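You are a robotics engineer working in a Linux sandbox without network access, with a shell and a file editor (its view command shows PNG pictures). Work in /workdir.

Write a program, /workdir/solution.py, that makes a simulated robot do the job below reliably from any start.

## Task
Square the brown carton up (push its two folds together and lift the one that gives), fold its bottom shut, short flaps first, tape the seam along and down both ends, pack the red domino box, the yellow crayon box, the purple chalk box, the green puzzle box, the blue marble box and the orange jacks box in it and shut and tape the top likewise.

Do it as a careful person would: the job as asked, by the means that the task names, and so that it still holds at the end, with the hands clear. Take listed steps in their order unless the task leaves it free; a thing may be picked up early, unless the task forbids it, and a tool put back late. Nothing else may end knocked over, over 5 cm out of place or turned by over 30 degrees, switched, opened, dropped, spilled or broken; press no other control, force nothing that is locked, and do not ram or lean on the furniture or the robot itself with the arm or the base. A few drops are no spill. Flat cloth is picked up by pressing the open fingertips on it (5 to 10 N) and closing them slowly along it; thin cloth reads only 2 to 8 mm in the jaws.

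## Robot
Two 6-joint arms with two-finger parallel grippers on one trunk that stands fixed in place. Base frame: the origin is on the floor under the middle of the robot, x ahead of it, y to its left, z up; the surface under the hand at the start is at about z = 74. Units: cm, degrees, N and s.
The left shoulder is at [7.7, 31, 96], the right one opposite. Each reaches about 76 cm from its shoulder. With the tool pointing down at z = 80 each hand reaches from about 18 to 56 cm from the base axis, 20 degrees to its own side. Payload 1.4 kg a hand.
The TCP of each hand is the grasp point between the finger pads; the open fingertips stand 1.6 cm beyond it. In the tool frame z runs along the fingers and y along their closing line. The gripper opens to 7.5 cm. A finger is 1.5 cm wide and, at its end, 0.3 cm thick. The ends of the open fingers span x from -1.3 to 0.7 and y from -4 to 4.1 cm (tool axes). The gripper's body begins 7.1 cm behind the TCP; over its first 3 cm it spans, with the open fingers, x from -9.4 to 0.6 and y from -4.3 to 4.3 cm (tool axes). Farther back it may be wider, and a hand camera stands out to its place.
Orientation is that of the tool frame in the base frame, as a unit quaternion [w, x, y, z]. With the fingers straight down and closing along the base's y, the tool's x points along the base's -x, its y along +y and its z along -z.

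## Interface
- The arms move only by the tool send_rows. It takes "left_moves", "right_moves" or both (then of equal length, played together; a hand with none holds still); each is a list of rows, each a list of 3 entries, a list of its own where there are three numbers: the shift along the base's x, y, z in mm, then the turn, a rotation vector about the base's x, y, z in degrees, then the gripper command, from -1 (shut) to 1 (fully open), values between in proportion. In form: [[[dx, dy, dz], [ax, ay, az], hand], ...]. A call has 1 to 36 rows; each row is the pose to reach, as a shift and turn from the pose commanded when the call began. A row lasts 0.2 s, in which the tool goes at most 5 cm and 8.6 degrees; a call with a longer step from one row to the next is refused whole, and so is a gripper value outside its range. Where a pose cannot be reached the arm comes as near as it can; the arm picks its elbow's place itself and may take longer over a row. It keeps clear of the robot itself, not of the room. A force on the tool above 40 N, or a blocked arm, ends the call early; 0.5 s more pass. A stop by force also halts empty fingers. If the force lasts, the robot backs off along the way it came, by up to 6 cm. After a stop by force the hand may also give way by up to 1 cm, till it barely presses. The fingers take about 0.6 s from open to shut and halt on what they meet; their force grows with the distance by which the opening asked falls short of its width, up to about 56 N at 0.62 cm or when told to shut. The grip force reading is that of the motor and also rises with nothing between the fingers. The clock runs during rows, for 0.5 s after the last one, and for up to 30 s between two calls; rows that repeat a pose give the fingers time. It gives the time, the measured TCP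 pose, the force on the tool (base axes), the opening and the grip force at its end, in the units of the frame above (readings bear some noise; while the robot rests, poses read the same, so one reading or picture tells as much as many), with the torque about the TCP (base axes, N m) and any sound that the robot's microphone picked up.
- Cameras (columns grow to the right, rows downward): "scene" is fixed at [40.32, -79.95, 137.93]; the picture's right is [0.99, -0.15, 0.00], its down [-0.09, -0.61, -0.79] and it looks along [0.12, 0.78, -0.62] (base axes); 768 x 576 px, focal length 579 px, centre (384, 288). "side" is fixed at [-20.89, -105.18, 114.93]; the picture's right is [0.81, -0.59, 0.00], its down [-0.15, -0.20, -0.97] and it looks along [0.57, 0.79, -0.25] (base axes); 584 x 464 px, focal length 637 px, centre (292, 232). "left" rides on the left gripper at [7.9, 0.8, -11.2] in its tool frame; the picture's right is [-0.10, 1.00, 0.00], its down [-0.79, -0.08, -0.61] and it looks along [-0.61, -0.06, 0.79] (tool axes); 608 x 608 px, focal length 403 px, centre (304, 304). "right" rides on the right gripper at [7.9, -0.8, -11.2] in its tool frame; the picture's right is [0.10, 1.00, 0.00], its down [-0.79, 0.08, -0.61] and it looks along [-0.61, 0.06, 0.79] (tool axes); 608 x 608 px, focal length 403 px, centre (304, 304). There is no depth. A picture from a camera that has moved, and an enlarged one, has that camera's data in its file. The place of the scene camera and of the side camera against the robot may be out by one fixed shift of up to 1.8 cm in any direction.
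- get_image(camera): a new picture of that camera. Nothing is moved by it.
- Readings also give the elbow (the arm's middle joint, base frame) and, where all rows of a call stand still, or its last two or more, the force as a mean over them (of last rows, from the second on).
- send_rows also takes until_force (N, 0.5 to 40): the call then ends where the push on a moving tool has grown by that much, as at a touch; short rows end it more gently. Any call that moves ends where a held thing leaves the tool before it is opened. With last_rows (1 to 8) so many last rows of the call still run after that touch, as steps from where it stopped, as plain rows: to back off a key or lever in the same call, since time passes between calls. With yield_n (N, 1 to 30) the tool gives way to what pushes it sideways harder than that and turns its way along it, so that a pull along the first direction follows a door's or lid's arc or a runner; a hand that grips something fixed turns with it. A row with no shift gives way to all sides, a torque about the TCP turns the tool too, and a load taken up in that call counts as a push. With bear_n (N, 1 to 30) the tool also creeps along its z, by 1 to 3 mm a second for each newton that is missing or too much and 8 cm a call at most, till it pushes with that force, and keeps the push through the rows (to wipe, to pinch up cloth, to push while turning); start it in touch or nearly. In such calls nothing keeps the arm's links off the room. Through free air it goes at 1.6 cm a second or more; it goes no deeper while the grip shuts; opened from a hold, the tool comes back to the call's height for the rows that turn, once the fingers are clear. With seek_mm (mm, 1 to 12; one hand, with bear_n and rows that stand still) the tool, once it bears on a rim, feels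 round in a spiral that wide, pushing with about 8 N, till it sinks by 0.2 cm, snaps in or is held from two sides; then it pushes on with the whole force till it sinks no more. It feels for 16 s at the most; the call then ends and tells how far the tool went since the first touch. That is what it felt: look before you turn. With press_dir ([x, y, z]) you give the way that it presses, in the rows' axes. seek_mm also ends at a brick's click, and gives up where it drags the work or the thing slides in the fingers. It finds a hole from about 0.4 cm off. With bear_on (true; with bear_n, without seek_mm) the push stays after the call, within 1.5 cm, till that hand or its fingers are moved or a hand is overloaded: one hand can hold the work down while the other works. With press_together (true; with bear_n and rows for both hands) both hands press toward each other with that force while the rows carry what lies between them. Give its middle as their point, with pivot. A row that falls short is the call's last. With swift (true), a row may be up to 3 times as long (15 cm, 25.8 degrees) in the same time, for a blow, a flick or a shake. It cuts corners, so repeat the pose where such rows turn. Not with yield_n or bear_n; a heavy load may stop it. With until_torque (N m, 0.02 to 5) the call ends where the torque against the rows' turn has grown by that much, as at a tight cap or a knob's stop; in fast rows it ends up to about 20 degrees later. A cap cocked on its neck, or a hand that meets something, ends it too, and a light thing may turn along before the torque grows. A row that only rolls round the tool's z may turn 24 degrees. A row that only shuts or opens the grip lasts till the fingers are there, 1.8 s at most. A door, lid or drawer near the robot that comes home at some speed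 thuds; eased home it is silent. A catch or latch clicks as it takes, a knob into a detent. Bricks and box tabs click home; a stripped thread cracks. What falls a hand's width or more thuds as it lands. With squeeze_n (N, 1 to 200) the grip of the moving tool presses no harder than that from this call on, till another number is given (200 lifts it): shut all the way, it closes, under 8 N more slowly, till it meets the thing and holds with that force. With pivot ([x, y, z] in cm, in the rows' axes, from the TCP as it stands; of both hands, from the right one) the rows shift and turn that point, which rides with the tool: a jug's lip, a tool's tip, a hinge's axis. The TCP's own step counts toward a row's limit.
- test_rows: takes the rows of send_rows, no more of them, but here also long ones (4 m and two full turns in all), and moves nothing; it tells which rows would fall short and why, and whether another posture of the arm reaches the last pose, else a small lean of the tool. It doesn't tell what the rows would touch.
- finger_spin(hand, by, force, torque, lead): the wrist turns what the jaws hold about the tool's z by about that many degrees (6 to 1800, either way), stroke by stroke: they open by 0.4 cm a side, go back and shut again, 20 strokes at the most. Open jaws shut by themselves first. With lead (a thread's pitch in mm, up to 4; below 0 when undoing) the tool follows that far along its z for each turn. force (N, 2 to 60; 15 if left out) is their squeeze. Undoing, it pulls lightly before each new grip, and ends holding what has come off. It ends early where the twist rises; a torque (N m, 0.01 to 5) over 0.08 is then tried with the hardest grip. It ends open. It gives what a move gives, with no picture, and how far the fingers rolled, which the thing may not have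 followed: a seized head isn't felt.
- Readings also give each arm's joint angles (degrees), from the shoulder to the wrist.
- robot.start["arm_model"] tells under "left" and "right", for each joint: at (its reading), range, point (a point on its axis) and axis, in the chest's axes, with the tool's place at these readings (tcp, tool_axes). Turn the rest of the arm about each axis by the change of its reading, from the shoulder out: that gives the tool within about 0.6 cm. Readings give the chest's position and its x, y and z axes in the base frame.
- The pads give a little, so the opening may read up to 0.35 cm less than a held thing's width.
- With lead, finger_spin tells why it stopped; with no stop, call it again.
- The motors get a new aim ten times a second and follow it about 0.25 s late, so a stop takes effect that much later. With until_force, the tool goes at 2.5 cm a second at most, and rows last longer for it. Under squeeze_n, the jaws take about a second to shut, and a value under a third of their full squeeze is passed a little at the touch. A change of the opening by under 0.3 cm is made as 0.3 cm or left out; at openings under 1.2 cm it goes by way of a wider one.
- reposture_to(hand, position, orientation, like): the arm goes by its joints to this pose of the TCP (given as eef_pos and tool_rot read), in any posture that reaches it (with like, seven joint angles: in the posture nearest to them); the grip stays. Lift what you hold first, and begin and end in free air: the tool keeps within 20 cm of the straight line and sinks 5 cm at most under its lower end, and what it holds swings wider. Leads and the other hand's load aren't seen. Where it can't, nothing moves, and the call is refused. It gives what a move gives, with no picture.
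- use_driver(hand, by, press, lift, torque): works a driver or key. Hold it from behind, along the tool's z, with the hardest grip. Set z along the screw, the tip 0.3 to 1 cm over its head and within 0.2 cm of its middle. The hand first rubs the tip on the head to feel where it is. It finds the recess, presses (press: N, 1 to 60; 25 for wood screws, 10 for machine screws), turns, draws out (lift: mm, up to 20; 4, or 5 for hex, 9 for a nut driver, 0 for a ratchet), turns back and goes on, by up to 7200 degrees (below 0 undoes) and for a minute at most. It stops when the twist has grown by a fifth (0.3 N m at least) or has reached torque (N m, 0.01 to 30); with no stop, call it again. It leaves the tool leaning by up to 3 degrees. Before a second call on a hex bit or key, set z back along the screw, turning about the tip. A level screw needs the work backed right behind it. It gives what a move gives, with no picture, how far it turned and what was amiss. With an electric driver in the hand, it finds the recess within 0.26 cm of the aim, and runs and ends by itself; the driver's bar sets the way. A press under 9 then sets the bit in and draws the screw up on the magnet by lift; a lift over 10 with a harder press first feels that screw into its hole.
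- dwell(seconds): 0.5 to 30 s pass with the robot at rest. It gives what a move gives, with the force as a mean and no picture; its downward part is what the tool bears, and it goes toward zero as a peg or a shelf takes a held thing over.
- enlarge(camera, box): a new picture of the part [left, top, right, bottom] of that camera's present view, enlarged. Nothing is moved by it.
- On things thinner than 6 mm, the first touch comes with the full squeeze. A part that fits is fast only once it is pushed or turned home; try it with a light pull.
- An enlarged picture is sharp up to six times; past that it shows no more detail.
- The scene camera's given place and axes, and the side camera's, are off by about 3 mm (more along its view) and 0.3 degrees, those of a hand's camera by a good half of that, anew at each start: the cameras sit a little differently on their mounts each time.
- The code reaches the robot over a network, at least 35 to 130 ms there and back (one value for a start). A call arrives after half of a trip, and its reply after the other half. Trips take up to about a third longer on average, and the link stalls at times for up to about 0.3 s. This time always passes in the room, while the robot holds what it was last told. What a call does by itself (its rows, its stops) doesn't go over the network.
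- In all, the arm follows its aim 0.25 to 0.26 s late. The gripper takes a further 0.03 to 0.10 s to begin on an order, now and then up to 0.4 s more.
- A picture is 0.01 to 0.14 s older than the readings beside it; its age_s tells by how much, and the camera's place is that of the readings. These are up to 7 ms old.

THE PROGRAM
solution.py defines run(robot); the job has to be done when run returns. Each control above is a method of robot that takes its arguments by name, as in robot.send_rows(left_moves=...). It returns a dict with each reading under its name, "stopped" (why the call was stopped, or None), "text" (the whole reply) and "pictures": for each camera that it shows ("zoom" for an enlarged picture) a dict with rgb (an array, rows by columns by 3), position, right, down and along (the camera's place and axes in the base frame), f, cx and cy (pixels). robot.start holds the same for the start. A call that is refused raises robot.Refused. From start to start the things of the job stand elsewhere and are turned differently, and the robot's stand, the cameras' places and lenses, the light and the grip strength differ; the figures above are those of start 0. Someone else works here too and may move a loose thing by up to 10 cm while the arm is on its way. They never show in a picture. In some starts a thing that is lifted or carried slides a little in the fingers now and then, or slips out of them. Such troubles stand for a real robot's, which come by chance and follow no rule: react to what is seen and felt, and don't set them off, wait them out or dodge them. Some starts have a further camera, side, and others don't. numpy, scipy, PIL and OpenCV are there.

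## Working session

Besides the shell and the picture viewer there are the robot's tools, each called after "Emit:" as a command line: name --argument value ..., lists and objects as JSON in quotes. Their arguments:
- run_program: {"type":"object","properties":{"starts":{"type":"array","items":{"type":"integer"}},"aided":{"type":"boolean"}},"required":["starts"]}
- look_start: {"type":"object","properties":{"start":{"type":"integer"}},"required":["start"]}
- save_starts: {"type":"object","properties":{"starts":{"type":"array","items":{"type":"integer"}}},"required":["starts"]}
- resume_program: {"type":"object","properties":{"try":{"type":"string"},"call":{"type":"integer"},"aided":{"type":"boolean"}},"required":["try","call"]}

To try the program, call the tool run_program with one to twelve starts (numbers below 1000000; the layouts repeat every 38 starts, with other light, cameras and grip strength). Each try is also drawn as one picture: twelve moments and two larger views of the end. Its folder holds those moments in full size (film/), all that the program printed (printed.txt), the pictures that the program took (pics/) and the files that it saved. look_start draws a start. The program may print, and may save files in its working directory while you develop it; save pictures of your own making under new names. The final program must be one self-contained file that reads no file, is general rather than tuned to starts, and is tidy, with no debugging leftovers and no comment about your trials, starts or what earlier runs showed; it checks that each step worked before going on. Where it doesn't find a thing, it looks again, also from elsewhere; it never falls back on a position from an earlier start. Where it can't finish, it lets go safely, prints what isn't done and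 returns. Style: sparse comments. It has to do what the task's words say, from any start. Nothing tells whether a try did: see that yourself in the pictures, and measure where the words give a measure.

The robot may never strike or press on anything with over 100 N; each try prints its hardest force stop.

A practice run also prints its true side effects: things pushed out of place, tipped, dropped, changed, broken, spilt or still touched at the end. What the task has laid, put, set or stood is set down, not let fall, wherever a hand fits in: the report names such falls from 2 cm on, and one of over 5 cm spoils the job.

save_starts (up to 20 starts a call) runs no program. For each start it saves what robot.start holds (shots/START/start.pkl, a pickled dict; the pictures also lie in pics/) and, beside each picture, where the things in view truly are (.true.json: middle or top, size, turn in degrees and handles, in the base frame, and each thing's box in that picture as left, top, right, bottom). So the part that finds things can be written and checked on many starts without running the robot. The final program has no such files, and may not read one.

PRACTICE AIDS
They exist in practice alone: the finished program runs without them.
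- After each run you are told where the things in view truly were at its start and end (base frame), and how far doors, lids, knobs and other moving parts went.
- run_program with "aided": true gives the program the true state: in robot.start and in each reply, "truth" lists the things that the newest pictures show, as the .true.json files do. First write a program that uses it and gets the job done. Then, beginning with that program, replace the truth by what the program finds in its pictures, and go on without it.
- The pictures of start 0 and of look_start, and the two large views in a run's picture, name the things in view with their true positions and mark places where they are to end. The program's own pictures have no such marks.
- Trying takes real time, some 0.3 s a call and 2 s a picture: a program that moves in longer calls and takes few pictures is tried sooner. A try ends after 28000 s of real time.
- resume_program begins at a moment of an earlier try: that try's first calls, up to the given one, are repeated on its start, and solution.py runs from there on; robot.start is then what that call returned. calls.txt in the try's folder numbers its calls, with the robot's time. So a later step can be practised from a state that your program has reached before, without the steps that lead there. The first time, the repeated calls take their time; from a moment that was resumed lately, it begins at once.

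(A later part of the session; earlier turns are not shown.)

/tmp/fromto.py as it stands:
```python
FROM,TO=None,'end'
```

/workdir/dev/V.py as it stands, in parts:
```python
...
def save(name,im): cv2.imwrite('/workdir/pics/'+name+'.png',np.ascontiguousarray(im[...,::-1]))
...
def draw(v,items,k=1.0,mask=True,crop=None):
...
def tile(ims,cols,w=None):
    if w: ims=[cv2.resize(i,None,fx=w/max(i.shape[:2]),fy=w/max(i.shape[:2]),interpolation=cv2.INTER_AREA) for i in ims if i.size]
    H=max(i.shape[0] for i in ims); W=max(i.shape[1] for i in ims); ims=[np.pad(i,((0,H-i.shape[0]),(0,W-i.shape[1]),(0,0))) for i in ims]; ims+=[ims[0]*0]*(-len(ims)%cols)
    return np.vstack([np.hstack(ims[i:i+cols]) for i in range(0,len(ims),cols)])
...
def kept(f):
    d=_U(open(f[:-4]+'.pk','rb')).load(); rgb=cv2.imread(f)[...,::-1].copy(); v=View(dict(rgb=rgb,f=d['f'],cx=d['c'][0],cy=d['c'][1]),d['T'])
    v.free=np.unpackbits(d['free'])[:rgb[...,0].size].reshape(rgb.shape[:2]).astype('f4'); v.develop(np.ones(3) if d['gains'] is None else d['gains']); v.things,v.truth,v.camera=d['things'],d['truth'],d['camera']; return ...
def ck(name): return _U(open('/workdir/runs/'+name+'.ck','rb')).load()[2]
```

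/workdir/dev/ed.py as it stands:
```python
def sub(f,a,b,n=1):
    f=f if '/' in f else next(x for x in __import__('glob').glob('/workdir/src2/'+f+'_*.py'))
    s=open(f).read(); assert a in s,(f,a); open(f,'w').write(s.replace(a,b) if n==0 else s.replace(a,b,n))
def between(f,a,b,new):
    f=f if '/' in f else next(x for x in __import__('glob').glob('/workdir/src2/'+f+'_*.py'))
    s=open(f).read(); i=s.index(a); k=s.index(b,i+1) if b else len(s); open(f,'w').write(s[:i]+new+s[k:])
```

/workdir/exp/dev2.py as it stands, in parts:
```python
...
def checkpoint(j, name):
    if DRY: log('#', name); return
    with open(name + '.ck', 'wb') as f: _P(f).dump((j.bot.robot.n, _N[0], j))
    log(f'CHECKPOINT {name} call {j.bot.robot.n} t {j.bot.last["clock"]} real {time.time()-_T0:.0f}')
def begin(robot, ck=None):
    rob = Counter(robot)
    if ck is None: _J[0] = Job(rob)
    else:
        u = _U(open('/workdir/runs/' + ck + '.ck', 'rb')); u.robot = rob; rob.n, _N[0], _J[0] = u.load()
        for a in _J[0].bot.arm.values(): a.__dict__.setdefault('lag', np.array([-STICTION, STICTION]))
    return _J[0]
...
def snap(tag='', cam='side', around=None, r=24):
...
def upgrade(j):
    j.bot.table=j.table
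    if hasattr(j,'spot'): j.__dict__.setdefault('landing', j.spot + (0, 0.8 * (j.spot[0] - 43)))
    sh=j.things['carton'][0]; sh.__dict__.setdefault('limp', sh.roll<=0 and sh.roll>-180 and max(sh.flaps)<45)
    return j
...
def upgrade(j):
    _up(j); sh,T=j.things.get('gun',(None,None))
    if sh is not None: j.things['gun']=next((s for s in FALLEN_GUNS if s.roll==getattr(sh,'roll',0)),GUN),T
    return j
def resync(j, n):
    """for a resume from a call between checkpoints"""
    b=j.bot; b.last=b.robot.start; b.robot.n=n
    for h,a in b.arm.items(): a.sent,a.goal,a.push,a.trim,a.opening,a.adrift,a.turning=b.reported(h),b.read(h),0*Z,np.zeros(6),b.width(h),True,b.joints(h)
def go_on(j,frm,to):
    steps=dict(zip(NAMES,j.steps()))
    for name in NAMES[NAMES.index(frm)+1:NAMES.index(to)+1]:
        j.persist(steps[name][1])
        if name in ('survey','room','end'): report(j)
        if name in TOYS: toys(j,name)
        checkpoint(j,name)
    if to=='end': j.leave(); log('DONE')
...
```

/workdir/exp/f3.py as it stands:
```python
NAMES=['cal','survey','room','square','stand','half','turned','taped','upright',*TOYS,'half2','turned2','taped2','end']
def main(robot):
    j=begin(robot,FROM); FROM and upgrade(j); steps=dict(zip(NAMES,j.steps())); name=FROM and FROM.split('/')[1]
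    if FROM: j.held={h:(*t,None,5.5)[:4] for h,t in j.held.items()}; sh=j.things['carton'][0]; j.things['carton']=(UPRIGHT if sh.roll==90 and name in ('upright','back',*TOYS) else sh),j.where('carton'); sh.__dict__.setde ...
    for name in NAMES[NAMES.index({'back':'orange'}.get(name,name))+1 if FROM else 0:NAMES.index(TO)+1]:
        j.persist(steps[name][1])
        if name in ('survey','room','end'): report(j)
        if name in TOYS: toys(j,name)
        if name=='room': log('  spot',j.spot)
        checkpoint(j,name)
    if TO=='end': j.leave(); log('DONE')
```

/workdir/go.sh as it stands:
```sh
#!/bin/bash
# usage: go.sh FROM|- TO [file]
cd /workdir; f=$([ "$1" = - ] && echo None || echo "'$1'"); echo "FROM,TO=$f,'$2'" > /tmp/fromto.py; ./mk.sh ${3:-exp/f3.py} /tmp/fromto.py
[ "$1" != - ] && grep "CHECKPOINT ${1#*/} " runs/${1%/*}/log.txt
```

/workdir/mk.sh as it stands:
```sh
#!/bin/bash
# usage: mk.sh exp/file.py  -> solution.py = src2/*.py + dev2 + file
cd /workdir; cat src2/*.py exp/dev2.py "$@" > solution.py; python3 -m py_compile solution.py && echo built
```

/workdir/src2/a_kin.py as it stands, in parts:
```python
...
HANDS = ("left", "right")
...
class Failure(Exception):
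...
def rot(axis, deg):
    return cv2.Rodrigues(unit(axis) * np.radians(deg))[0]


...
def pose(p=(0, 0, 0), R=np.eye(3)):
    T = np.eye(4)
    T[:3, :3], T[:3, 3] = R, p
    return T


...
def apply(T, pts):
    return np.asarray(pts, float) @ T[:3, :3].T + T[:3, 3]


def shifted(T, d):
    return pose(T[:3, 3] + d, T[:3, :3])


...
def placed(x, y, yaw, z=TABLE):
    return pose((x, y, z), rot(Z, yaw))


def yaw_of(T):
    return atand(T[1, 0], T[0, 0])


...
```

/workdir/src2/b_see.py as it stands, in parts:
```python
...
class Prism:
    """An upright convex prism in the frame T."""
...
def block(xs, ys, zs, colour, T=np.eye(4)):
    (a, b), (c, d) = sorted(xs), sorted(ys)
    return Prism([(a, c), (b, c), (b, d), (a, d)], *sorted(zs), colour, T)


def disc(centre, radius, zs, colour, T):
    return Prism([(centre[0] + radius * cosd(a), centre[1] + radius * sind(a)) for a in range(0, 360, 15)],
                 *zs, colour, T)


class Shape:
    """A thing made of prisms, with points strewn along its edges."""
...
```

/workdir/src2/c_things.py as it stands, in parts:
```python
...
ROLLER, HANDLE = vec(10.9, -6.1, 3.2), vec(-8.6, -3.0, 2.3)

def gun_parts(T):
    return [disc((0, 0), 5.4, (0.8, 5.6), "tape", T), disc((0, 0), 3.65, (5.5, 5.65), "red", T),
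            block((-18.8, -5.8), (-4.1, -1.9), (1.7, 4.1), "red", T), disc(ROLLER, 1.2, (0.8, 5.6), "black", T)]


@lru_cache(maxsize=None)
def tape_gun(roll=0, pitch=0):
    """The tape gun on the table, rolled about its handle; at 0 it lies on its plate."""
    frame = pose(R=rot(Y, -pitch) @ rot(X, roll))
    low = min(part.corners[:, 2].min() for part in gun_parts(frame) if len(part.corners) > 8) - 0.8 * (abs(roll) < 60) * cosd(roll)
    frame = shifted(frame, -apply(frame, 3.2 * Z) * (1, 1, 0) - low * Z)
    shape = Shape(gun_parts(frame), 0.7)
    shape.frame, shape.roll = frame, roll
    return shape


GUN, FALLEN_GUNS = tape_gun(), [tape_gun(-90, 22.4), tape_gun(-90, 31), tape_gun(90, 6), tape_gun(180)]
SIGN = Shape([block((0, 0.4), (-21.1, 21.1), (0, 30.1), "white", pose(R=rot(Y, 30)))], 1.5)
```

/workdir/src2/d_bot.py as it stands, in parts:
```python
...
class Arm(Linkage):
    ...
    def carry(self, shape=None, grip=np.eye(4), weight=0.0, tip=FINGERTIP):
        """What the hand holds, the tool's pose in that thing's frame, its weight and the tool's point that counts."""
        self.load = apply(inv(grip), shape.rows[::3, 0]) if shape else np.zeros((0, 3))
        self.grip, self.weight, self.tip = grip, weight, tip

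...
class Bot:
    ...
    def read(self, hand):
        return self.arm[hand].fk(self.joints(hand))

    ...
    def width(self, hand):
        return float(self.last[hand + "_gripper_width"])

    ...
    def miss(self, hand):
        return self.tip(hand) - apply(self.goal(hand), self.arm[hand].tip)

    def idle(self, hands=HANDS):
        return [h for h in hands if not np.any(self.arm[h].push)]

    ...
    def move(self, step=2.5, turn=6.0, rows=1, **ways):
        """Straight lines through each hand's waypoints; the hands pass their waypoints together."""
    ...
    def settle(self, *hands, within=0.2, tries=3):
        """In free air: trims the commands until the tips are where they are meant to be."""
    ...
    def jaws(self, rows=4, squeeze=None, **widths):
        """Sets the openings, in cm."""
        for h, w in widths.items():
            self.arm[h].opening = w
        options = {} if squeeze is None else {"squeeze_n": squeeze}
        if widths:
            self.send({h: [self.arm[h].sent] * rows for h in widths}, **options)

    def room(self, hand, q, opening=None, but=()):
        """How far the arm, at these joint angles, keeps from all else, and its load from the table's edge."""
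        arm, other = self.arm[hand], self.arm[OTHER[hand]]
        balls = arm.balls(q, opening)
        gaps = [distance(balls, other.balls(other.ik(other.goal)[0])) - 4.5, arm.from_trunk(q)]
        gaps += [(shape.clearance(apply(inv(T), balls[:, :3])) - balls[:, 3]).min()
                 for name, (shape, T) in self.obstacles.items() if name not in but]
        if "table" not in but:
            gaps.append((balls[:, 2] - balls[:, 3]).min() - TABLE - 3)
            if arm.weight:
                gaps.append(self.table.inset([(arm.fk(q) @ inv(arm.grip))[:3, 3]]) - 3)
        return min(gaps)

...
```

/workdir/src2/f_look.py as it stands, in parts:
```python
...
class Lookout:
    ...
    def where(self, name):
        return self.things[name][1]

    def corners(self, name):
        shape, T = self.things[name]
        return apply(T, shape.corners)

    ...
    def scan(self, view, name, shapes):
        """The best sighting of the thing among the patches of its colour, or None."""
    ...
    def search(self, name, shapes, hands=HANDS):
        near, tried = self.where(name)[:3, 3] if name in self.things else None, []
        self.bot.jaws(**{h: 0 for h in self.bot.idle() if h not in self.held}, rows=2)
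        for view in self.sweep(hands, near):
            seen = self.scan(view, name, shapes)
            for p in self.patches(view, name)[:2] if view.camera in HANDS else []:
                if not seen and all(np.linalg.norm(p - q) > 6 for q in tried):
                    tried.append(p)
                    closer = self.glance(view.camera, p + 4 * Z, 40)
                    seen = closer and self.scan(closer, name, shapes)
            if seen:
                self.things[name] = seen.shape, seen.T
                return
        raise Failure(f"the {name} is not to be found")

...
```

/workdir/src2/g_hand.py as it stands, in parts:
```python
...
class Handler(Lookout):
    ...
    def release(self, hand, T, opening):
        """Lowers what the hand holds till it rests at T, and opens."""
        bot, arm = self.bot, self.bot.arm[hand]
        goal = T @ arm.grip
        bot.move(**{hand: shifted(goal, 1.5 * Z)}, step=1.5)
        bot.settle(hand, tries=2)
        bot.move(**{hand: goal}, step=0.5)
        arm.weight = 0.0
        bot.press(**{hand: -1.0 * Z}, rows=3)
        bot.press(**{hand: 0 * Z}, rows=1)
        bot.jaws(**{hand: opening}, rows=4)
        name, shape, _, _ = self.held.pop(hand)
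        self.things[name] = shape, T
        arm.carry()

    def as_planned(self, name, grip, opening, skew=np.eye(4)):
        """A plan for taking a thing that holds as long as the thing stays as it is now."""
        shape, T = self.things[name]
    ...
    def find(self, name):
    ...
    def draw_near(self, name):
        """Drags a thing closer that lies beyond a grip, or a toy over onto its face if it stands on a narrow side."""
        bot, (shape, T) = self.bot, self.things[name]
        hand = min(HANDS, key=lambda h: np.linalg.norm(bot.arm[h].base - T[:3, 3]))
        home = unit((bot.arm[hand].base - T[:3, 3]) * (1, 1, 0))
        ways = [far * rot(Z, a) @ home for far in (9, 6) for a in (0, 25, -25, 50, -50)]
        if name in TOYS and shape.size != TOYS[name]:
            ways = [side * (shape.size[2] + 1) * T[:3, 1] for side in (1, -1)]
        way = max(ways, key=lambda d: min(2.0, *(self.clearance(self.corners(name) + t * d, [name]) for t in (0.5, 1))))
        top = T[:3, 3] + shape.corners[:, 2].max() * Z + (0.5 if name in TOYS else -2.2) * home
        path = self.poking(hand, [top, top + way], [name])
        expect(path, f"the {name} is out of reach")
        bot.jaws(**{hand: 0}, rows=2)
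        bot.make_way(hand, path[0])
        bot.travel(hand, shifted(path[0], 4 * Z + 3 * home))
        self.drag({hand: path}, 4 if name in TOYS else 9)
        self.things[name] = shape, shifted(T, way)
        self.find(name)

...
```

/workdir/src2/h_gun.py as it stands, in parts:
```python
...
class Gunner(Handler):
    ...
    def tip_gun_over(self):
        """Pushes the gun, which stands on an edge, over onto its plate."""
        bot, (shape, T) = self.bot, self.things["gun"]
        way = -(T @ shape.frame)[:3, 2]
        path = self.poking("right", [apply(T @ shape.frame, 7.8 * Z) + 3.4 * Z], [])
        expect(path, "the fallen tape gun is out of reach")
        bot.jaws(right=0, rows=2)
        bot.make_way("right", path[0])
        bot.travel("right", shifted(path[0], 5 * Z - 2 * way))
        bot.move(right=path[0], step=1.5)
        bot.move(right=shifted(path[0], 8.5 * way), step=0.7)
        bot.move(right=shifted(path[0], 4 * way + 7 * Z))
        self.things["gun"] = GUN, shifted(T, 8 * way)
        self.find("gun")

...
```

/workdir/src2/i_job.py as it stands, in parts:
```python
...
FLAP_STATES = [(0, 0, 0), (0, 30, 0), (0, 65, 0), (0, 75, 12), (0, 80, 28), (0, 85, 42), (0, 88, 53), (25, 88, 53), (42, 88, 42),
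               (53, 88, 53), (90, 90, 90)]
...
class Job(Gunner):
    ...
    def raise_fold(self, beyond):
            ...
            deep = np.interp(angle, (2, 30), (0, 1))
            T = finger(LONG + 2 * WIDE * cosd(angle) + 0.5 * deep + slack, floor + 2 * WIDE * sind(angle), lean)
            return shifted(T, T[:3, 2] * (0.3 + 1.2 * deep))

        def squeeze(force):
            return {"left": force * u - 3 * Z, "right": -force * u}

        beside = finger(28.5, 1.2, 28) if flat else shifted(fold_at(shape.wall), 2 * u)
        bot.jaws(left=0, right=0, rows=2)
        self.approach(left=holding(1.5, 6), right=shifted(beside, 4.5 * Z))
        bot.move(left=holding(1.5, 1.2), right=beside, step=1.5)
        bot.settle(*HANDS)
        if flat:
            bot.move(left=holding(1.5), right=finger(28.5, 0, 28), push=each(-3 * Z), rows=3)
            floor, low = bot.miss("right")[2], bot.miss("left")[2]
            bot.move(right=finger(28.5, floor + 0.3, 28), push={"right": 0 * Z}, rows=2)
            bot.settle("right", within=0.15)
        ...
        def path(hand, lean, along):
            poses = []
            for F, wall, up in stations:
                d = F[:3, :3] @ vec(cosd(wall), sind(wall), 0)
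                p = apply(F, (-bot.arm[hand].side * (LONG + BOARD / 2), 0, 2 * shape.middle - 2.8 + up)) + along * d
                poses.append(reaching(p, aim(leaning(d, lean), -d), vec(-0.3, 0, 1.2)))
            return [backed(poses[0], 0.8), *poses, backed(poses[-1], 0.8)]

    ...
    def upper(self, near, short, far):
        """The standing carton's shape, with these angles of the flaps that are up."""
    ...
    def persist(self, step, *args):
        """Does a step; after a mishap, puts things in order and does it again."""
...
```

```bash
cd /workdir; cat > /tmp/e.py <<'EOF'
exec(open('dev/ed.py').read())
between('c','def gun_parts','GUN, FALLEN_GUNS','''def gun_parts(T):
    return [disc((0, 0), 5.4, (0.8, 5.6), "tape", T), disc(ROLLER, 1.2, (0.8, 5.6), "black", T),
            disc((0, 0), 3.65, (5.5, 5.65), "red", T), block((-18.8, -5.8), (-4.1, -1.9), (1.7, 4.1), "red", T)]


def gun_plate(T):
    return [Prism([(-7.4, -4.5), (10.9, -6.7), (11.5, -5.9), (3.3, 1.3), (-7.4, 1.1)], 0, 0.4, "white", T),
            disc((0, 0), 3.65, (0.7, 0.9), "red", T)]


@lru_cache(maxsize=None)
def tape_gun(roll=0, pitch=0):
    """The tape gun on the table, rolled about its handle; at 0 it lies on its plate."""
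    frame = pose(R=rot(Y, -pitch) @ rot(X, roll))
    low = min(part.corners[:, 2].min() for part in gun_parts(frame)[:3]) if roll else 0
    frame = shifted(frame, -apply(frame, 3.2 * Z) * (1, 1, 0) - low * Z)
    shape = Shape(gun_parts(frame) + gun_plate(frame) * (roll != 0), 0.7)
    shape.frame, shape.roll = frame, roll
    return shape


''')
sub('c','tape_gun(90, 6), tape_gun(180)]','tape_gun(90, 6), tape_gun(180, 4)]')
sub('g','''        bot.settle(hand, tries=2)
        bot.move(**{hand: goal}, step=0.5)''','''        bot.settle(hand, tries=2 * int(bot.miss(hand)[2] < 1.0))
        bot.move(**{hand: goal}, step=0.5)''')
sub('g','''        self.things[name] = shape, T
        arm.carry()

    def as_planned''','''        self.things[name] = shape, T
        arm.carry()
        arm.trim = np.zeros(6)

    def as_planned''')
sub('d','''    def room(self, hand, q''','''    def shut(self, *hands):
        """Shuts hands that are meant to be empty."""
        for rows in (2, 4):
            self.jaws(**{h: 0 for h in hands}, rows=rows)
            caught = {h: min(self.width(h) + 3, 7.5) for h in hands if self.width(h) > 1.0}
            if not caught:
                return
        self.jaws(**caught)
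        raise Failure("the fingers are not free")

    def room(self, hand, q''')
sub('f','self.bot.jaws(**{h: 0 for h in self.bot.idle() if h not in self.held}, rows=2)','self.bot.shut(*(h for h in self.bot.idle() if h not in self.held))')
sub('g','bot.jaws(**{hand: 0}, rows=2)','bot.shut(hand)')
sub('g','bot.jaws(left=0, right=0, rows=2)','bot.shut(*HANDS)',0)
sub('h','bot.jaws(right=0, rows=2)','bot.shut("right")')
sub('i','bot.jaws(left=0, right=0, rows=2)','bot.shut(*HANDS)',0)
EOF
python3 /tmp/e.py; cat > /tmp/t3.py <<'EOF'
import sys,glob; sys.path.insert(0,'/workdir/dev')
from V import *
d='/workdir/runs/118_start6/'
ims=[]
j=ck('118_start6/stand')
fs=sorted(glob.glob(d+'s0[5-7]*_search_*.png'))
for f in fs[:16]:
    v=kept(f); t=time.time()
    j.things['gun']=GUN,placed(45,-60,0)
    s=j.scan(v,'gun',[GUN,*FALLEN_GUNS])
    print(f[-26:], s and (s.shape.roll, s.T[:2,3], round(yaw_of(s.T)), s.count, round(s.share,2), round(s.score,2), round(s.shown,2)), round(time.time()-t,1))
    if s: ims.append(draw(v,[(s.shape,s.T)],1.0,crop=40))
save('a',tile(ims[:6],3,400))
EOF
python3 /tmp/t3.py
```

```text
art6/s058_search_scene.png (180, array([ 43.96, -57.59]), 126, 223, np.float64(0.66), np.float32(0.42), np.float32(1.0)) 6.8
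art6/s059_search_scene.png (180, array([ 43.83, -57.68]), 126, 223, np.float64(0.57), np.float32(0.28), np.float32(1.0)) 7.3
art6/s060_search_right.png None 2.5
art6/s061_search_right.png (180, array([ 43.78, -57.74]), 125, 149, np.float64(0.76), np.float32(0.79), np.float32(0.76)) 9.2
art6/s062_search_right.png None 2.3
art6/s063_search_right.png None 2.1
art6/s064_search_right.png None 4.1
art6/s065_search_right.png None 2.2
art6/s066_search_right.png None 7.1
art6/s067_search_right.png None 4.1
art6/s068_search_right.png None 4.9
art6/s069_search_right.png (180, array([ 43.48, -57.71]), 126, 170, np.float64(0.88), np.float32(0.62), np.float32(0.73)) 2.5
art6/s070_search_right.png None 2.2
tart6/s071_search_left.png None 7.5
tart6/s072_search_left.png None 3.2
tart6/s073_search_left.png None 9.1
```

```bash
cd /workdir; sed -n '/CHECKPOINT stand/,$p' runs/118_start6/log.txt | cut -c1-200 | head -20; sed -n '365,382p' runs/118_start6/calls.txt | cut -c1-150; awk '$1>=362 && $1<=380' runs/118_start6/trace.txt | cut -c1-200
```

```text
CHECKPOINT stand call 216 t 366.1 real 339
  see true_up:2089>see_shear:2076 (45.2,-11.6,-91)->(45.2,-11.6,-91) r-90 w90 n403 sh0.86 sc0.59 v1 | [37.5, -11.5, 86.1] yaw -90.0 tilt 90 wall 88.7 
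  see fold_and_tape:2372>fold_short_flaps:2172 (45.2,-11.5,-90)->(45.2,-11.6,-90) r-90 w90 n423 sh0.51 sc0.39 v3 | [37.5, -11.5, 86.1] yaw -89.0 tilt 90 wall 88.6 lbf=64 rbf=64
  see fold_and_tape:2374>fold_far_flap:2265 (45.2,-11.6,-90)->(45.2,-11.5,-91) r-90 w90 n208 sh0.84 sc0.68 v1 | [37.5, -11.7, 86.1] yaw -90.0 tilt 90 wall 91.1 bbf=75 lbf=89 rbf=88
  see fold_and_tape:2374>fold_far_flap:2276 (45.2,-11.5,-91)->(44.4,-11.8,-90) r-90 w90 n297 sh0.56 sc0.40 v2 | [36.6, -11.6, 86.1] yaw -90.0 tilt 90 wall 89.7 bbf=90 lbf=90 rbf=90
  see fold_and_tape:2376>fold_near_flap:2307 (44.4,-11.8,-90)->(46.5,-11.7,-92) r-90 w90 n393 sh0.80 sc0.48 v2 | [39.0, -11.4, 86.1] yaw -91.0 tilt 91 wall 88.7 bbf=90 fbf=90 lbf=90 rbf=90
  !! STOP tape_half:2347>strip:1808 stopped in row 35 (right hand): the held thing left the tool; the commanded pose is now the measured one
  !! FAIL strip:1808>travel:908 stopped in row 35 (right hand): the held thing left the tool; the commanded pose is now the measured
  !! FAIL find:1365>search:1157 the gun is not to be found
  see g:2733>recover:2481 (46.5,-11.7,-92)->(46.6,-11.8,-92) r-90 w90 n430 sh0.89 sc0.50 v1 | [38.9, -11.4, 86.1] yaw -92.0 tilt 90 wall 89.2 bbf=53 fbf=52 lbf=88 rbf=88
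  !! FAIL find:1365>search:1157 the gun is not to be found
  see g:2733>recover:2481 (46.6,-11.7,-92)->(46.6,-11.8,-92) r-90 w90 n430 sh0.90 sc0.51 v1 | [38.9, -11.4, 86.1] yaw -92.0 tilt 90 wall 89.2 bbf=53 fbf=52 lbf=88 rbf=88
  !! FAIL find:1365>search:1157 the gun is not to be found
  see g:2733>recover:2481 (46.6,-11.8,-93)->(46.6,-11.8,-92) r-90 w90 n430 sh0.90 sc0.51 v1 | [38.9, -11.4, 86.1] yaw -92.0 tilt 90 wall 89.2 bbf=53 fbf=52 lbf=88 rbf=88
  !! FAIL find:1365>search:1157 the gun is not to be found
ABORT Failure('the gun is not to be found') [('main', 2753), ('_persisting', 2739), ('persist', 2506), ('g', 2733), ('fold_and_tape', 2363), ('stage_gun', 1727), ('move_gun', 1665), ('take', 1306), ('
  TRUE abort [38.9, -11.4, 86.1] yaw -92.0 tilt 90 wall 89.2 bbf=53 fbf=52 lbf=88 rbf=88
365 536.5 s send_rows
366 537.4 s send_rows
367 539.2 s send_rows
368 540.2 s send_rows
369 542.4 s send_rows
370 544.2 s send_rows
371 552.9 s send_rows
372 554.3 s send_rows
373 555.7 s send_rows
374 557.0 s send_rows
375 558.4 s send_rows
376 559.8 s send_rows
377 561.8 s send_rows
378 564.0 s send_rows
379 564.9 s reposture_to
380 569.5 s send_rows
381 569.6 s enlarge
382 574.6 s get_image
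363 pick_gun:1747>take:1312 l [46.3 -8.9 90.9] e[-0.7  0.3 -0.5] r3 w3.59 p[ -0.  -0. -22.] r [ 47.1 -64.3  78.4] e[-0.3 -0.  -0.3] r1 w5.52
364 take:1313>settle:823 l [46.3 -8.9 90.9] e[-0.7  0.3 -0.5] r3 w3.59 p[ -0.  -0. -22.] r [ 47.2 -64.4  78.5] e[-0.1 -0.1 -0.2] r0 w5.52
365 take:1313>settle:823 l [46.4 -8.9 90.9] e[-0.7  0.3 -0.5] r3 w3.59 p[ -0.  -0. -22.] r [ 47.4 -64.4  78.5] e[ 0.  -0.1 -0.2] r0 w5.52
366 take:1313>settle:823 l [46.4 -8.9 90.9] e[-0.7  0.3 -0.5] r3 w3.59 p[ -0.  -0. -22.] r [ 47.3 -64.   78.3] e[-0.1  0.3 -0.4] r1 w5.52
367 pick_gun:1747>take:1314 l [46.4 -8.9 90.9] e[-0.7  0.3 -0.5] r3 w3.59 p[ -0.  -0. -22.] r [ 47.9 -64.1  75.1] e[0.1 0.1 0.4] r0 w5.52
368 take:1315>settle:823 l [46.4 -8.9 90.9] e[-0.7  0.3 -0.5] r3 w3.59 p[ -0.  -0. -22.] r [ 47.7 -64.   74.7] e[-0.1  0.1 -0. ] r0 w5.52
369 take:1317>jaws:849 l [46.4 -8.9 90.9] e[-0.7  0.3 -0.5] r3 w3.59 p[ -0.  -0. -22.] r [ 47.7 -64.   74.7] e[-0.1  0.1 -0. ] r0 w2.18
370 pick_gun:1747>take:1322 l [46.4 -8.9 90.9] e[-0.7  0.3 -0.5] r3 w3.59 p[ -0.  -0. -22.] r [ 47.7 -63.8  77.5] e[-0.1  0.3 -0.8] r1 w2.18
371 strip:1808>travel:908 r [ 49.  -31.1  95.1] e[0. 0. 0.] r0 w0.0 heard: thud
372 let_go:1389>jaws:849 l [46.5 -9.  91.6] e[-0.1 -0.1  0.2] r0 w3.59
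373 recover:2471>let_go:1392 l [46.7 -9.2 92.5] e[ 0.2 -0.1  0.9] r1 w3.61
374 let_go:1381>jaws:849 r [ 49.  -31.1  95.1] e[ 0. -0.  0.] r0 w0.0
375 let_go:1389>jaws:849 r [ 49.3 -37.5 113.6] e[-0. -0.  0.] r0 w0.0
376 recover:2471>let_go:1392 r [ 49.2 -37.5 113.7] e[-0.1 -0.   0.1] r0 w0.0
377 let_go:1394>back_off:841 l [46.8 -7.6 96.2] e[-0.1  0.  -1.4] r1 w3.59
378 search:1146>jaws:849 l [46.8 -7.4 97.3] e[-0.   0.1 -0.3] r1 w0.0 r [ 49.2 -37.5 113.8] e[0.  0.  0.1] r0 w0.0
380 stand_back:935>travel:908 l [ 33.4  37.5 100.3] e[-0.1 -0.  -0.3] r1 w0.0
```

View /workdir/pics/a.png

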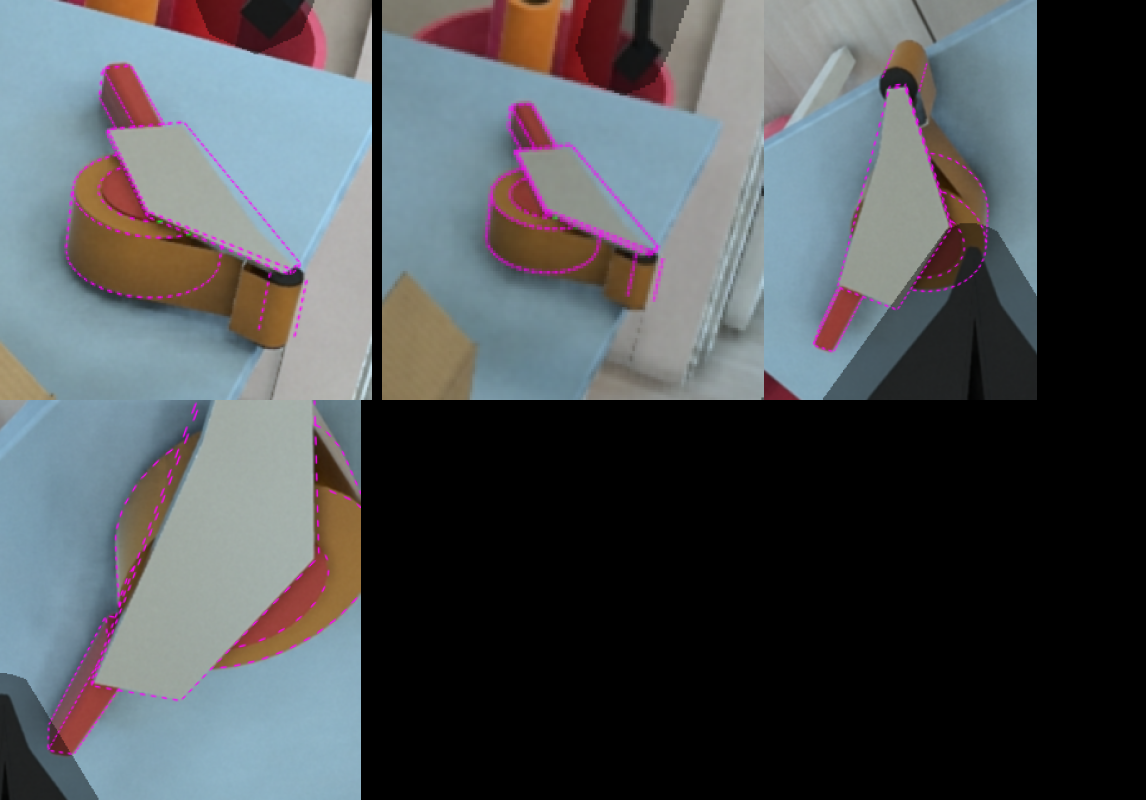

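```bash
cd /workdir; python3 - <<'EOF'
exec(open('dev/ed.py').read())
sub('c','[(-7.4, -4.5), (10.9, -6.7),','[(-7.4, -4.2), (10.9, -6.5),')
EOF
cat > exp/x1.py <<'EOF'
def main(robot):
    j=upgrade(begin(robot,FROM)); b=j.bot; resync(j,377)
    j.things['carton']=j.upper(53,88,53),placed(46.6,-11.8,-92); j.flap_states=FLAP_STATES[6:]
    j.things['gun']=GUN,placed(49,-40,0)
    j.find('gun'); checkpoint(j,'fallen')
    for _ in range(6):
        if j.things['gun'][0] is GUN: break
        j.persist(j.turn_gun_up if j.things['gun'][0].roll==180 else j.tip_gun_over)
        snap('gun',around=j.where('gun')[:3,3],r=22)
    go_on(j,'stand','half')
EOF
./go.sh 118_start6/stand half exp/x1.py
```

```text
built
CHECKPOINT stand call 216 t 366.1 real 339
```

Emit:
resume_program --try "118_start6" --call 377 --aided true

```text
start 6: the program ran to its end; ended at 887 s after 184 calls; force stops 0; side effects: none; picture: runs/119_start6/film.png
truly, at the start (base frame, cm): brown carton middle [57.4, -19.8, 74.2], turned -120.0 degrees; red domino box middle [60.0, 2.7, 75.7], turned 162.0 degrees; brown carton inside top [54.0, -17.8, 81.8], turned -120.0 degrees; yellow crayon box middle [40.3, -9.6, 75.1], turned 175.0 degrees; purple chalk box middle [44.5, 21.1, 75.3], turned -167.0 degrees; green puzzle box middle [54.4, 18.7, 75.8], turned -87.0 degrees; blue marble box middle [40.0, 3.6, 75.8], turned -19.0 degrees; orange jacks box middle [70.3, 3.9, 75.5], turned 5.0 degrees; brown carton back bottom flap middle [42.6, -28.5, 75.1], turned to 0.0 degrees (shut 90.0, open 0.0); brown carton right bottom flap middle [41.1, -31.8, 74.4], turned to -0.0 degrees (shut 90.0, open 0.0); brown carton back wall middle [49.8, -32.8, 75.1], turned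 to 178.0 degrees (shut 90.0, open 0.0); brown carton front bottom flap middle [50.2, -15.6, 74.2], turned to 0.0 degrees (shut 90.0, open 0.0); brown carton right wall middle [48.0, -35.8, 74.4], turned to 2.0 degrees (shut 90.0, open 0.0); brown carton left bottom flap middle [52.3, -12.8, 74.8], turned to 0.0 degrees (shut 90.0, open 0.0); brown carton left wall middle [59.2, -16.8, 74.8], turned to 2.0 degrees (shut 90.0, open 0.0); brown carton back top flap middle [57.0, -37.0, 75.1], turned to 0.0 degrees (shut 90.0, open 0.0)
truly, at the end (base frame, cm): brown carton middle [39.2, -11.4, 86.1], turned -91.0 degrees; red domino box middle [41.8, 28.3, 75.7], turned -160.0 degrees; brown carton inside top [46.8, -11.5, 90.1], turned -91.0 degrees; yellow crayon box middle [63.0, 26.5, 75.1], turned 121.0 degrees; purple chalk box middle [44.5, 21.1, 75.3], turned -167.0 degrees; green puzzle box middle [54.4, 18.7, 75.8], turned -87.0 degrees; blue marble box middle [42.2, 10.9, 75.8], turned 21.0 degrees; orange jacks box middle [70.3, 3.9, 75.5], turned 5.0 degrees; brown carton right bottom flap middle [46.8, -19.0, 90.3], turned to 90.0 degrees (shut 90.0, open 0.0); brown carton right wall middle [46.6, -22.8, 86.1], turned to 89.2 degrees (shut 90.0, open 0.0); brown carton front bottom flap middle [43.0, -11.4, 90.7], turned to 90.3 degrees (shut 90.0, open 0.0); brown carton back bottom flap middle [50.7, -11.8, 90.6], turned to 90.3 degrees (shut 90.0, open 0.0); brown carton right top flap middle [46.6, -22.7, 78.1], turned to 1.3 degrees (shut 90.0, open 0.0); brown carton back wall middle [54.5, -11.9, 86.1], turned to 90.8 degrees (shut 90.0, open 0.0); brown carton left bottom flap middle [47.0, -4.2, 90.3], turned to 90.0 degrees (shut 90.0, open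 0.0); brown carton front top flap middle [39.1, -11.4, 77.8], turned to -0.9 degrees (shut 90.0, open 0.0)
truly, parts that move: brown carton back bottom flap turns from 90 (shut) to 0 (open) degrees: 0 at the start, -2.3 to 90.3 on the way, 90.3 at the end; brown carton right bottom flap turns from 90 (shut) to 0 (open) degrees: -0 at the start, -0 to 125.3 on the way, 90 at the end; brown carton back wall turns from 90 (shut) to 0 (open) degrees: 178 at the start, 56 to 178 on the way, 90.8 at the end; brown carton front bottom flap turns from 90 (shut) to 0 (open) degrees: 0 at the start, -1.4 to 90.3 on the way, 90.3 at the end; brown carton right wall turns from 90 (shut) to 0 (open) degrees: 2 at the start, 2 to 135 on the way, 89.2 at the end; brown carton left bottom flap turns from 90 (shut) to 0 (open) degrees: 0 at the start, 0 to 121.9 on the way, 90 at the end; brown carton left wall turns from 90 (shut) to 0 (open) degrees: 2 at the start, 2 to 135 on the way, 89.2 at the end; brown carton back top flap turns from 90 (shut) to 0 (open) degrees: 0 at the start, -0.2 to 18.6 on the way, 7.9 at the end
```

```bash
cd /workdir; cut -c1-190 runs/119_start6/log.txt; ls runs/119_start6/*snap*; python3 - <<'EOF'
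import sys,glob; sys.path.insert(0,'/workdir/dev')
from V import *
save('a',tile([cv2.imread(f)[...,::-1] for f in sorted(glob.glob('/workdir/runs/119_start6/*snap.png'))],3,400))
EOF
```

```text
  found gun 180 (44.0,-57.5,125) None
CHECKPOINT fallen call 381 t 570.0 real 469
  !! FAIL search:1161>shut:864 the fingers are not free
  see g:2749>recover:2497 (46.6,-11.8,-92)->(46.8,-11.8,-91) r-90 w90 n432 sh0.87 sc0.50 v1 | [39.1, -11.5, 86.1] yaw -91.0 tilt 90 wall 89.0 bbf=53 fbf=52 rbf=88
  found gun -90 (48.8,-54.2,-165) ([52.3, -52.9, 78.9], -163.0, 90)
  !! FAIL take:1313>plan:1366 the gun has moved
  see g:2749>recover:2497 (46.8,-11.6,-92)->(46.8,-11.8,-91) r-90 w90 n432 sh0.90 sc0.50 v1 | [39.1, -11.5, 86.1] yaw -91.0 tilt 90 wall 89.0 bbf=53 fbf=52 rbf=88
  found gun -90 (48.7,-54.1,-165) ([52.2, -52.9, 78.9], -163.0, 90)
  TRUE gun [39.1, -11.5, 86.1] yaw -91.0 tilt 90 wall 89.0 bbf=53 fbf=52 lbf=88 rbf=88
  found gun 0 (46.9,-45.1,175) ([50.6, -44.4, 76.9], 178.0, 0)
  TRUE gun [39.1, -11.5, 86.1] yaw -91.0 tilt 90 wall 89.0 bbf=53 lbf=88 rbf=88
  see fold_and_tape:2394>tape_half:2361 (46.8,-11.7,-92)->(46.7,-11.7,-92) r-90 w90 n71 sh0.85 sc0.46 v2 | [39.2, -11.5, 86.1] yaw -91.0 tilt 90 wall 89.1 bbf=90 fbf=90 lbf=90 rbf=90
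  held [-0.2 -0.  -0.2  0.4 -0.7 -2.3] mid [ 46.2 -38.2  99.3] tilt 90 ([46.0, -37.9, 98.8], 90)
  held [ 0.1  0.1  0.1  0.1  0.6 -0.5] mid [ 46.  -40.5 109.5] tilt 90 ([45.9, -39.9, 109.1], 90)
  see tape_half:2367>tape_reaches:2347 (46.7,-11.7,-92)->(47.0,-11.6,-91) r-90 w90 n282 sh0.60 sc0.46 v2 | [39.4, -11.5, 86.1] yaw -91.0 tilt 90 wall 89.2 bbf=90 fbf=90 lbf=90 rbf=90
  tape [ 6.3 15.8] rips 9 True
  see tape_half:2368>let_up:2374 (47.0,-11.6,-91)->(46.8,-11.6,-91) r-90 w90 n370 sh0.81 sc0.43 v1 | [39.2, -11.4, 86.1] yaw -91.0 tilt 90 wall 89.2 bbf=90 fbf=90 lbf=90 rbf=90
CHECKPOINT half call 561 t 887.2 real 814
runs/119_start6/s054_gun_snap.png
runs/119_start6/s056_gun_snap.png
```

```bash
cd /workdir; awk '$1>=382 && $1<=425' runs/119_start6/trace.txt | cut -c1-170
```

```text
382 take:1315>jaws:854 r [ 49.2 -37.5 114.1] e[-0.   0.   0.4] r0 w5.54
384 take:1317>travel:923 r [ 46.2 -66.   82.1] e[-0.2  0.1 -0.1] r0 w5.54
385 take:1318>settle:828 r [ 46.7 -66.2  82.4] e[ 0.3 -0.1  0.2] r0 w5.54
388 turn_gun_up:1712>take:1327 r [ 46.6 -67.1  78.2] e[ 0.   0.1 -0.2] r0 w5.54
389 take:1328>settle:828 r [ 46.5 -67.2  78.3] e[-0.1 -0.1 -0. ] r0 w5.54
390 turn_gun_up:1712>take:1329 r [ 47.3 -68.2  75. ] e[ 0.3 -0.5  0.5] r1 w5.54
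391 take:1330>settle:828 r [ 47.5 -68.2  74.8] e[ 0.5 -0.5  0.3] r1 w5.54
392 take:1330>settle:828 r [ 47.5 -68.3  74.7] e[ 0.5 -0.6  0.2] r2 w5.54
393 take:1332>jaws:854 r [ 47.1 -68.4  74.7] e[ 0.1 -0.7  0.2] r2 w2.18
394 turn_gun_up:1712>take:1337 r [ 46.4 -67.6  76.8] e[-0.6  0.1 -1.2] r2 w2.18
395 put:1375>travel:923 r [ 57.8 -61.5  86.3] e[ 0.2 -0.1  0.3] r1 w2.18
396 put:1376>release:1348 r [ 57.7 -61.5  83. ] e[ 0.1 -0.   0.1] r1 w2.18
397 put:1376>release:1350 r [ 57.7 -61.5  81.9] e[ 0.1 -0.   0.4] r1 w2.18
398 put:1376>release:1352 r [ 57.6 -61.5  81.2] e[ 0.   0.  -0.3] r1 w2.18 p[-0. -0. -1.]
399 put:1376>release:1353 r [ 57.6 -61.4  81.2] e[ 0.   0.  -0.3] r1 w2.18
400 release:1354>jaws:854 r [ 57.6 -61.5  81.2] e[ 0.1 -0.1 -0.2] r1 w7.5
401 turn_gun_up:1713>put:1377 r [ 56.3 -54.7  82.7] e[-0.1 -0.  -1.1] r1 w7.5
402 shut:859>jaws:854 l [ 33.2  37.6 100.4] e[-0.3  0.1 -0.2] r1 w0.0 r [ 56.  -54.6  82.4] e[-0.4  0.1 -1.4] r2 w2.18
403 shut:859>jaws:854 l [ 33.1  37.6 100.4] e[-0.3  0.1 -0.2] r1 w0.0 r [ 56.  -54.6  82.4] e[-0.4  0.1 -1.4] r2 w2.18
404 shut:863>jaws:854 r [ 55.9 -54.7  82.3] e[-0.5 -0.  -1.5] r2 w5.17
405 let_go:1405>jaws:854 l [ 33.1  37.6 100.4] e[-0.4  0.1 -0.2] r1 w0.0
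406 recover:2487>let_go:1408 l [ 32.9  37.7 100.3] e[-0.2  0.1 -0.1] r1 w0.0
407 let_go:1405>jaws:854 r [ 55.9 -54.7  82.3] e[-0.5  0.  -1.5] r2 w5.17
408 recover:2487>let_go:1408 r [ 56.  -54.6  82.1] e[ 0.   0.1 -0.3] r1 w5.17
409 let_go:1410>back_off:846 r [ 55.4 -52.4  84.2] e[-0.2 -0.2 -1.6] r2 w5.19
410 stand_back:950>travel:923 l [ 26.   50.2 100.8] e[-0.1  0.1  0.1] r0 w0.0
411 stand_back:950>travel:923 r [ 31.  -44.  100.3] e[-0.1  0.2  0.1] r1 w5.17
413 glance:1122>travel:923 l [ 35.1  -0.5 105.5] e[-0.3 -0.4  0.1] r1 w0.0
416 glance:1122>travel:923 r [ 28.2 -19.8 101.9] e[-0.4  0.2  0.3] r1 w5.17
419 take:1315>jaws:854 r [ 28.3 -19.8 101.9] e[-0.4  0.2  0.3] r1 w5.48
420 take:1317>travel:923 r [ 56.4 -58.3  86.7] e[-0.  -0.3  0. ] r0 w5.48
421 take:1318>settle:828 r [ 56.4 -58.1  86.8] e[0.  0.  0.1] r0 w5.48
424 shut:859>jaws:854 l [ 35.2  -0.5 105.6] e[-0.3 -0.5  0.2] r1 w0.0 r [ 56.4 -58.   86.8] e[0.  0.  0.1] r0 w0.0
425 stand_back:950>travel:923 l [ 33.4  22.7 100.5] e[-0.1 -0.1 -0.1] r1 w0.0
```

View /workdir/pics/a.png

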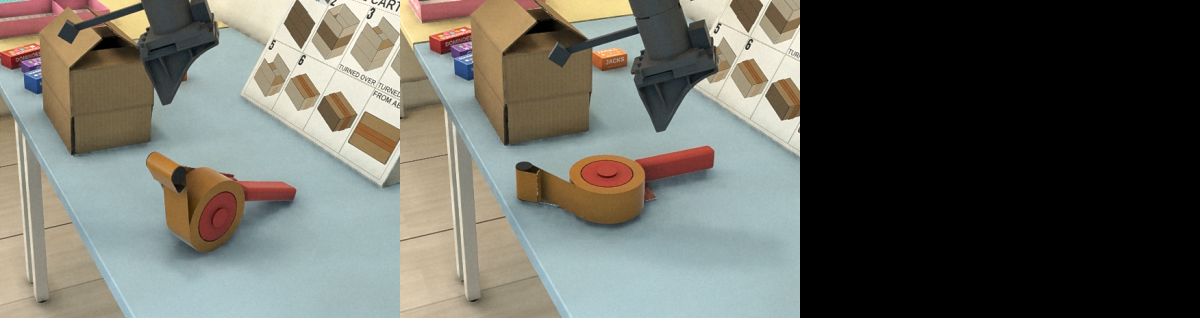

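```bash
cd /workdir; ./go.sh - end
```

```text
built
```

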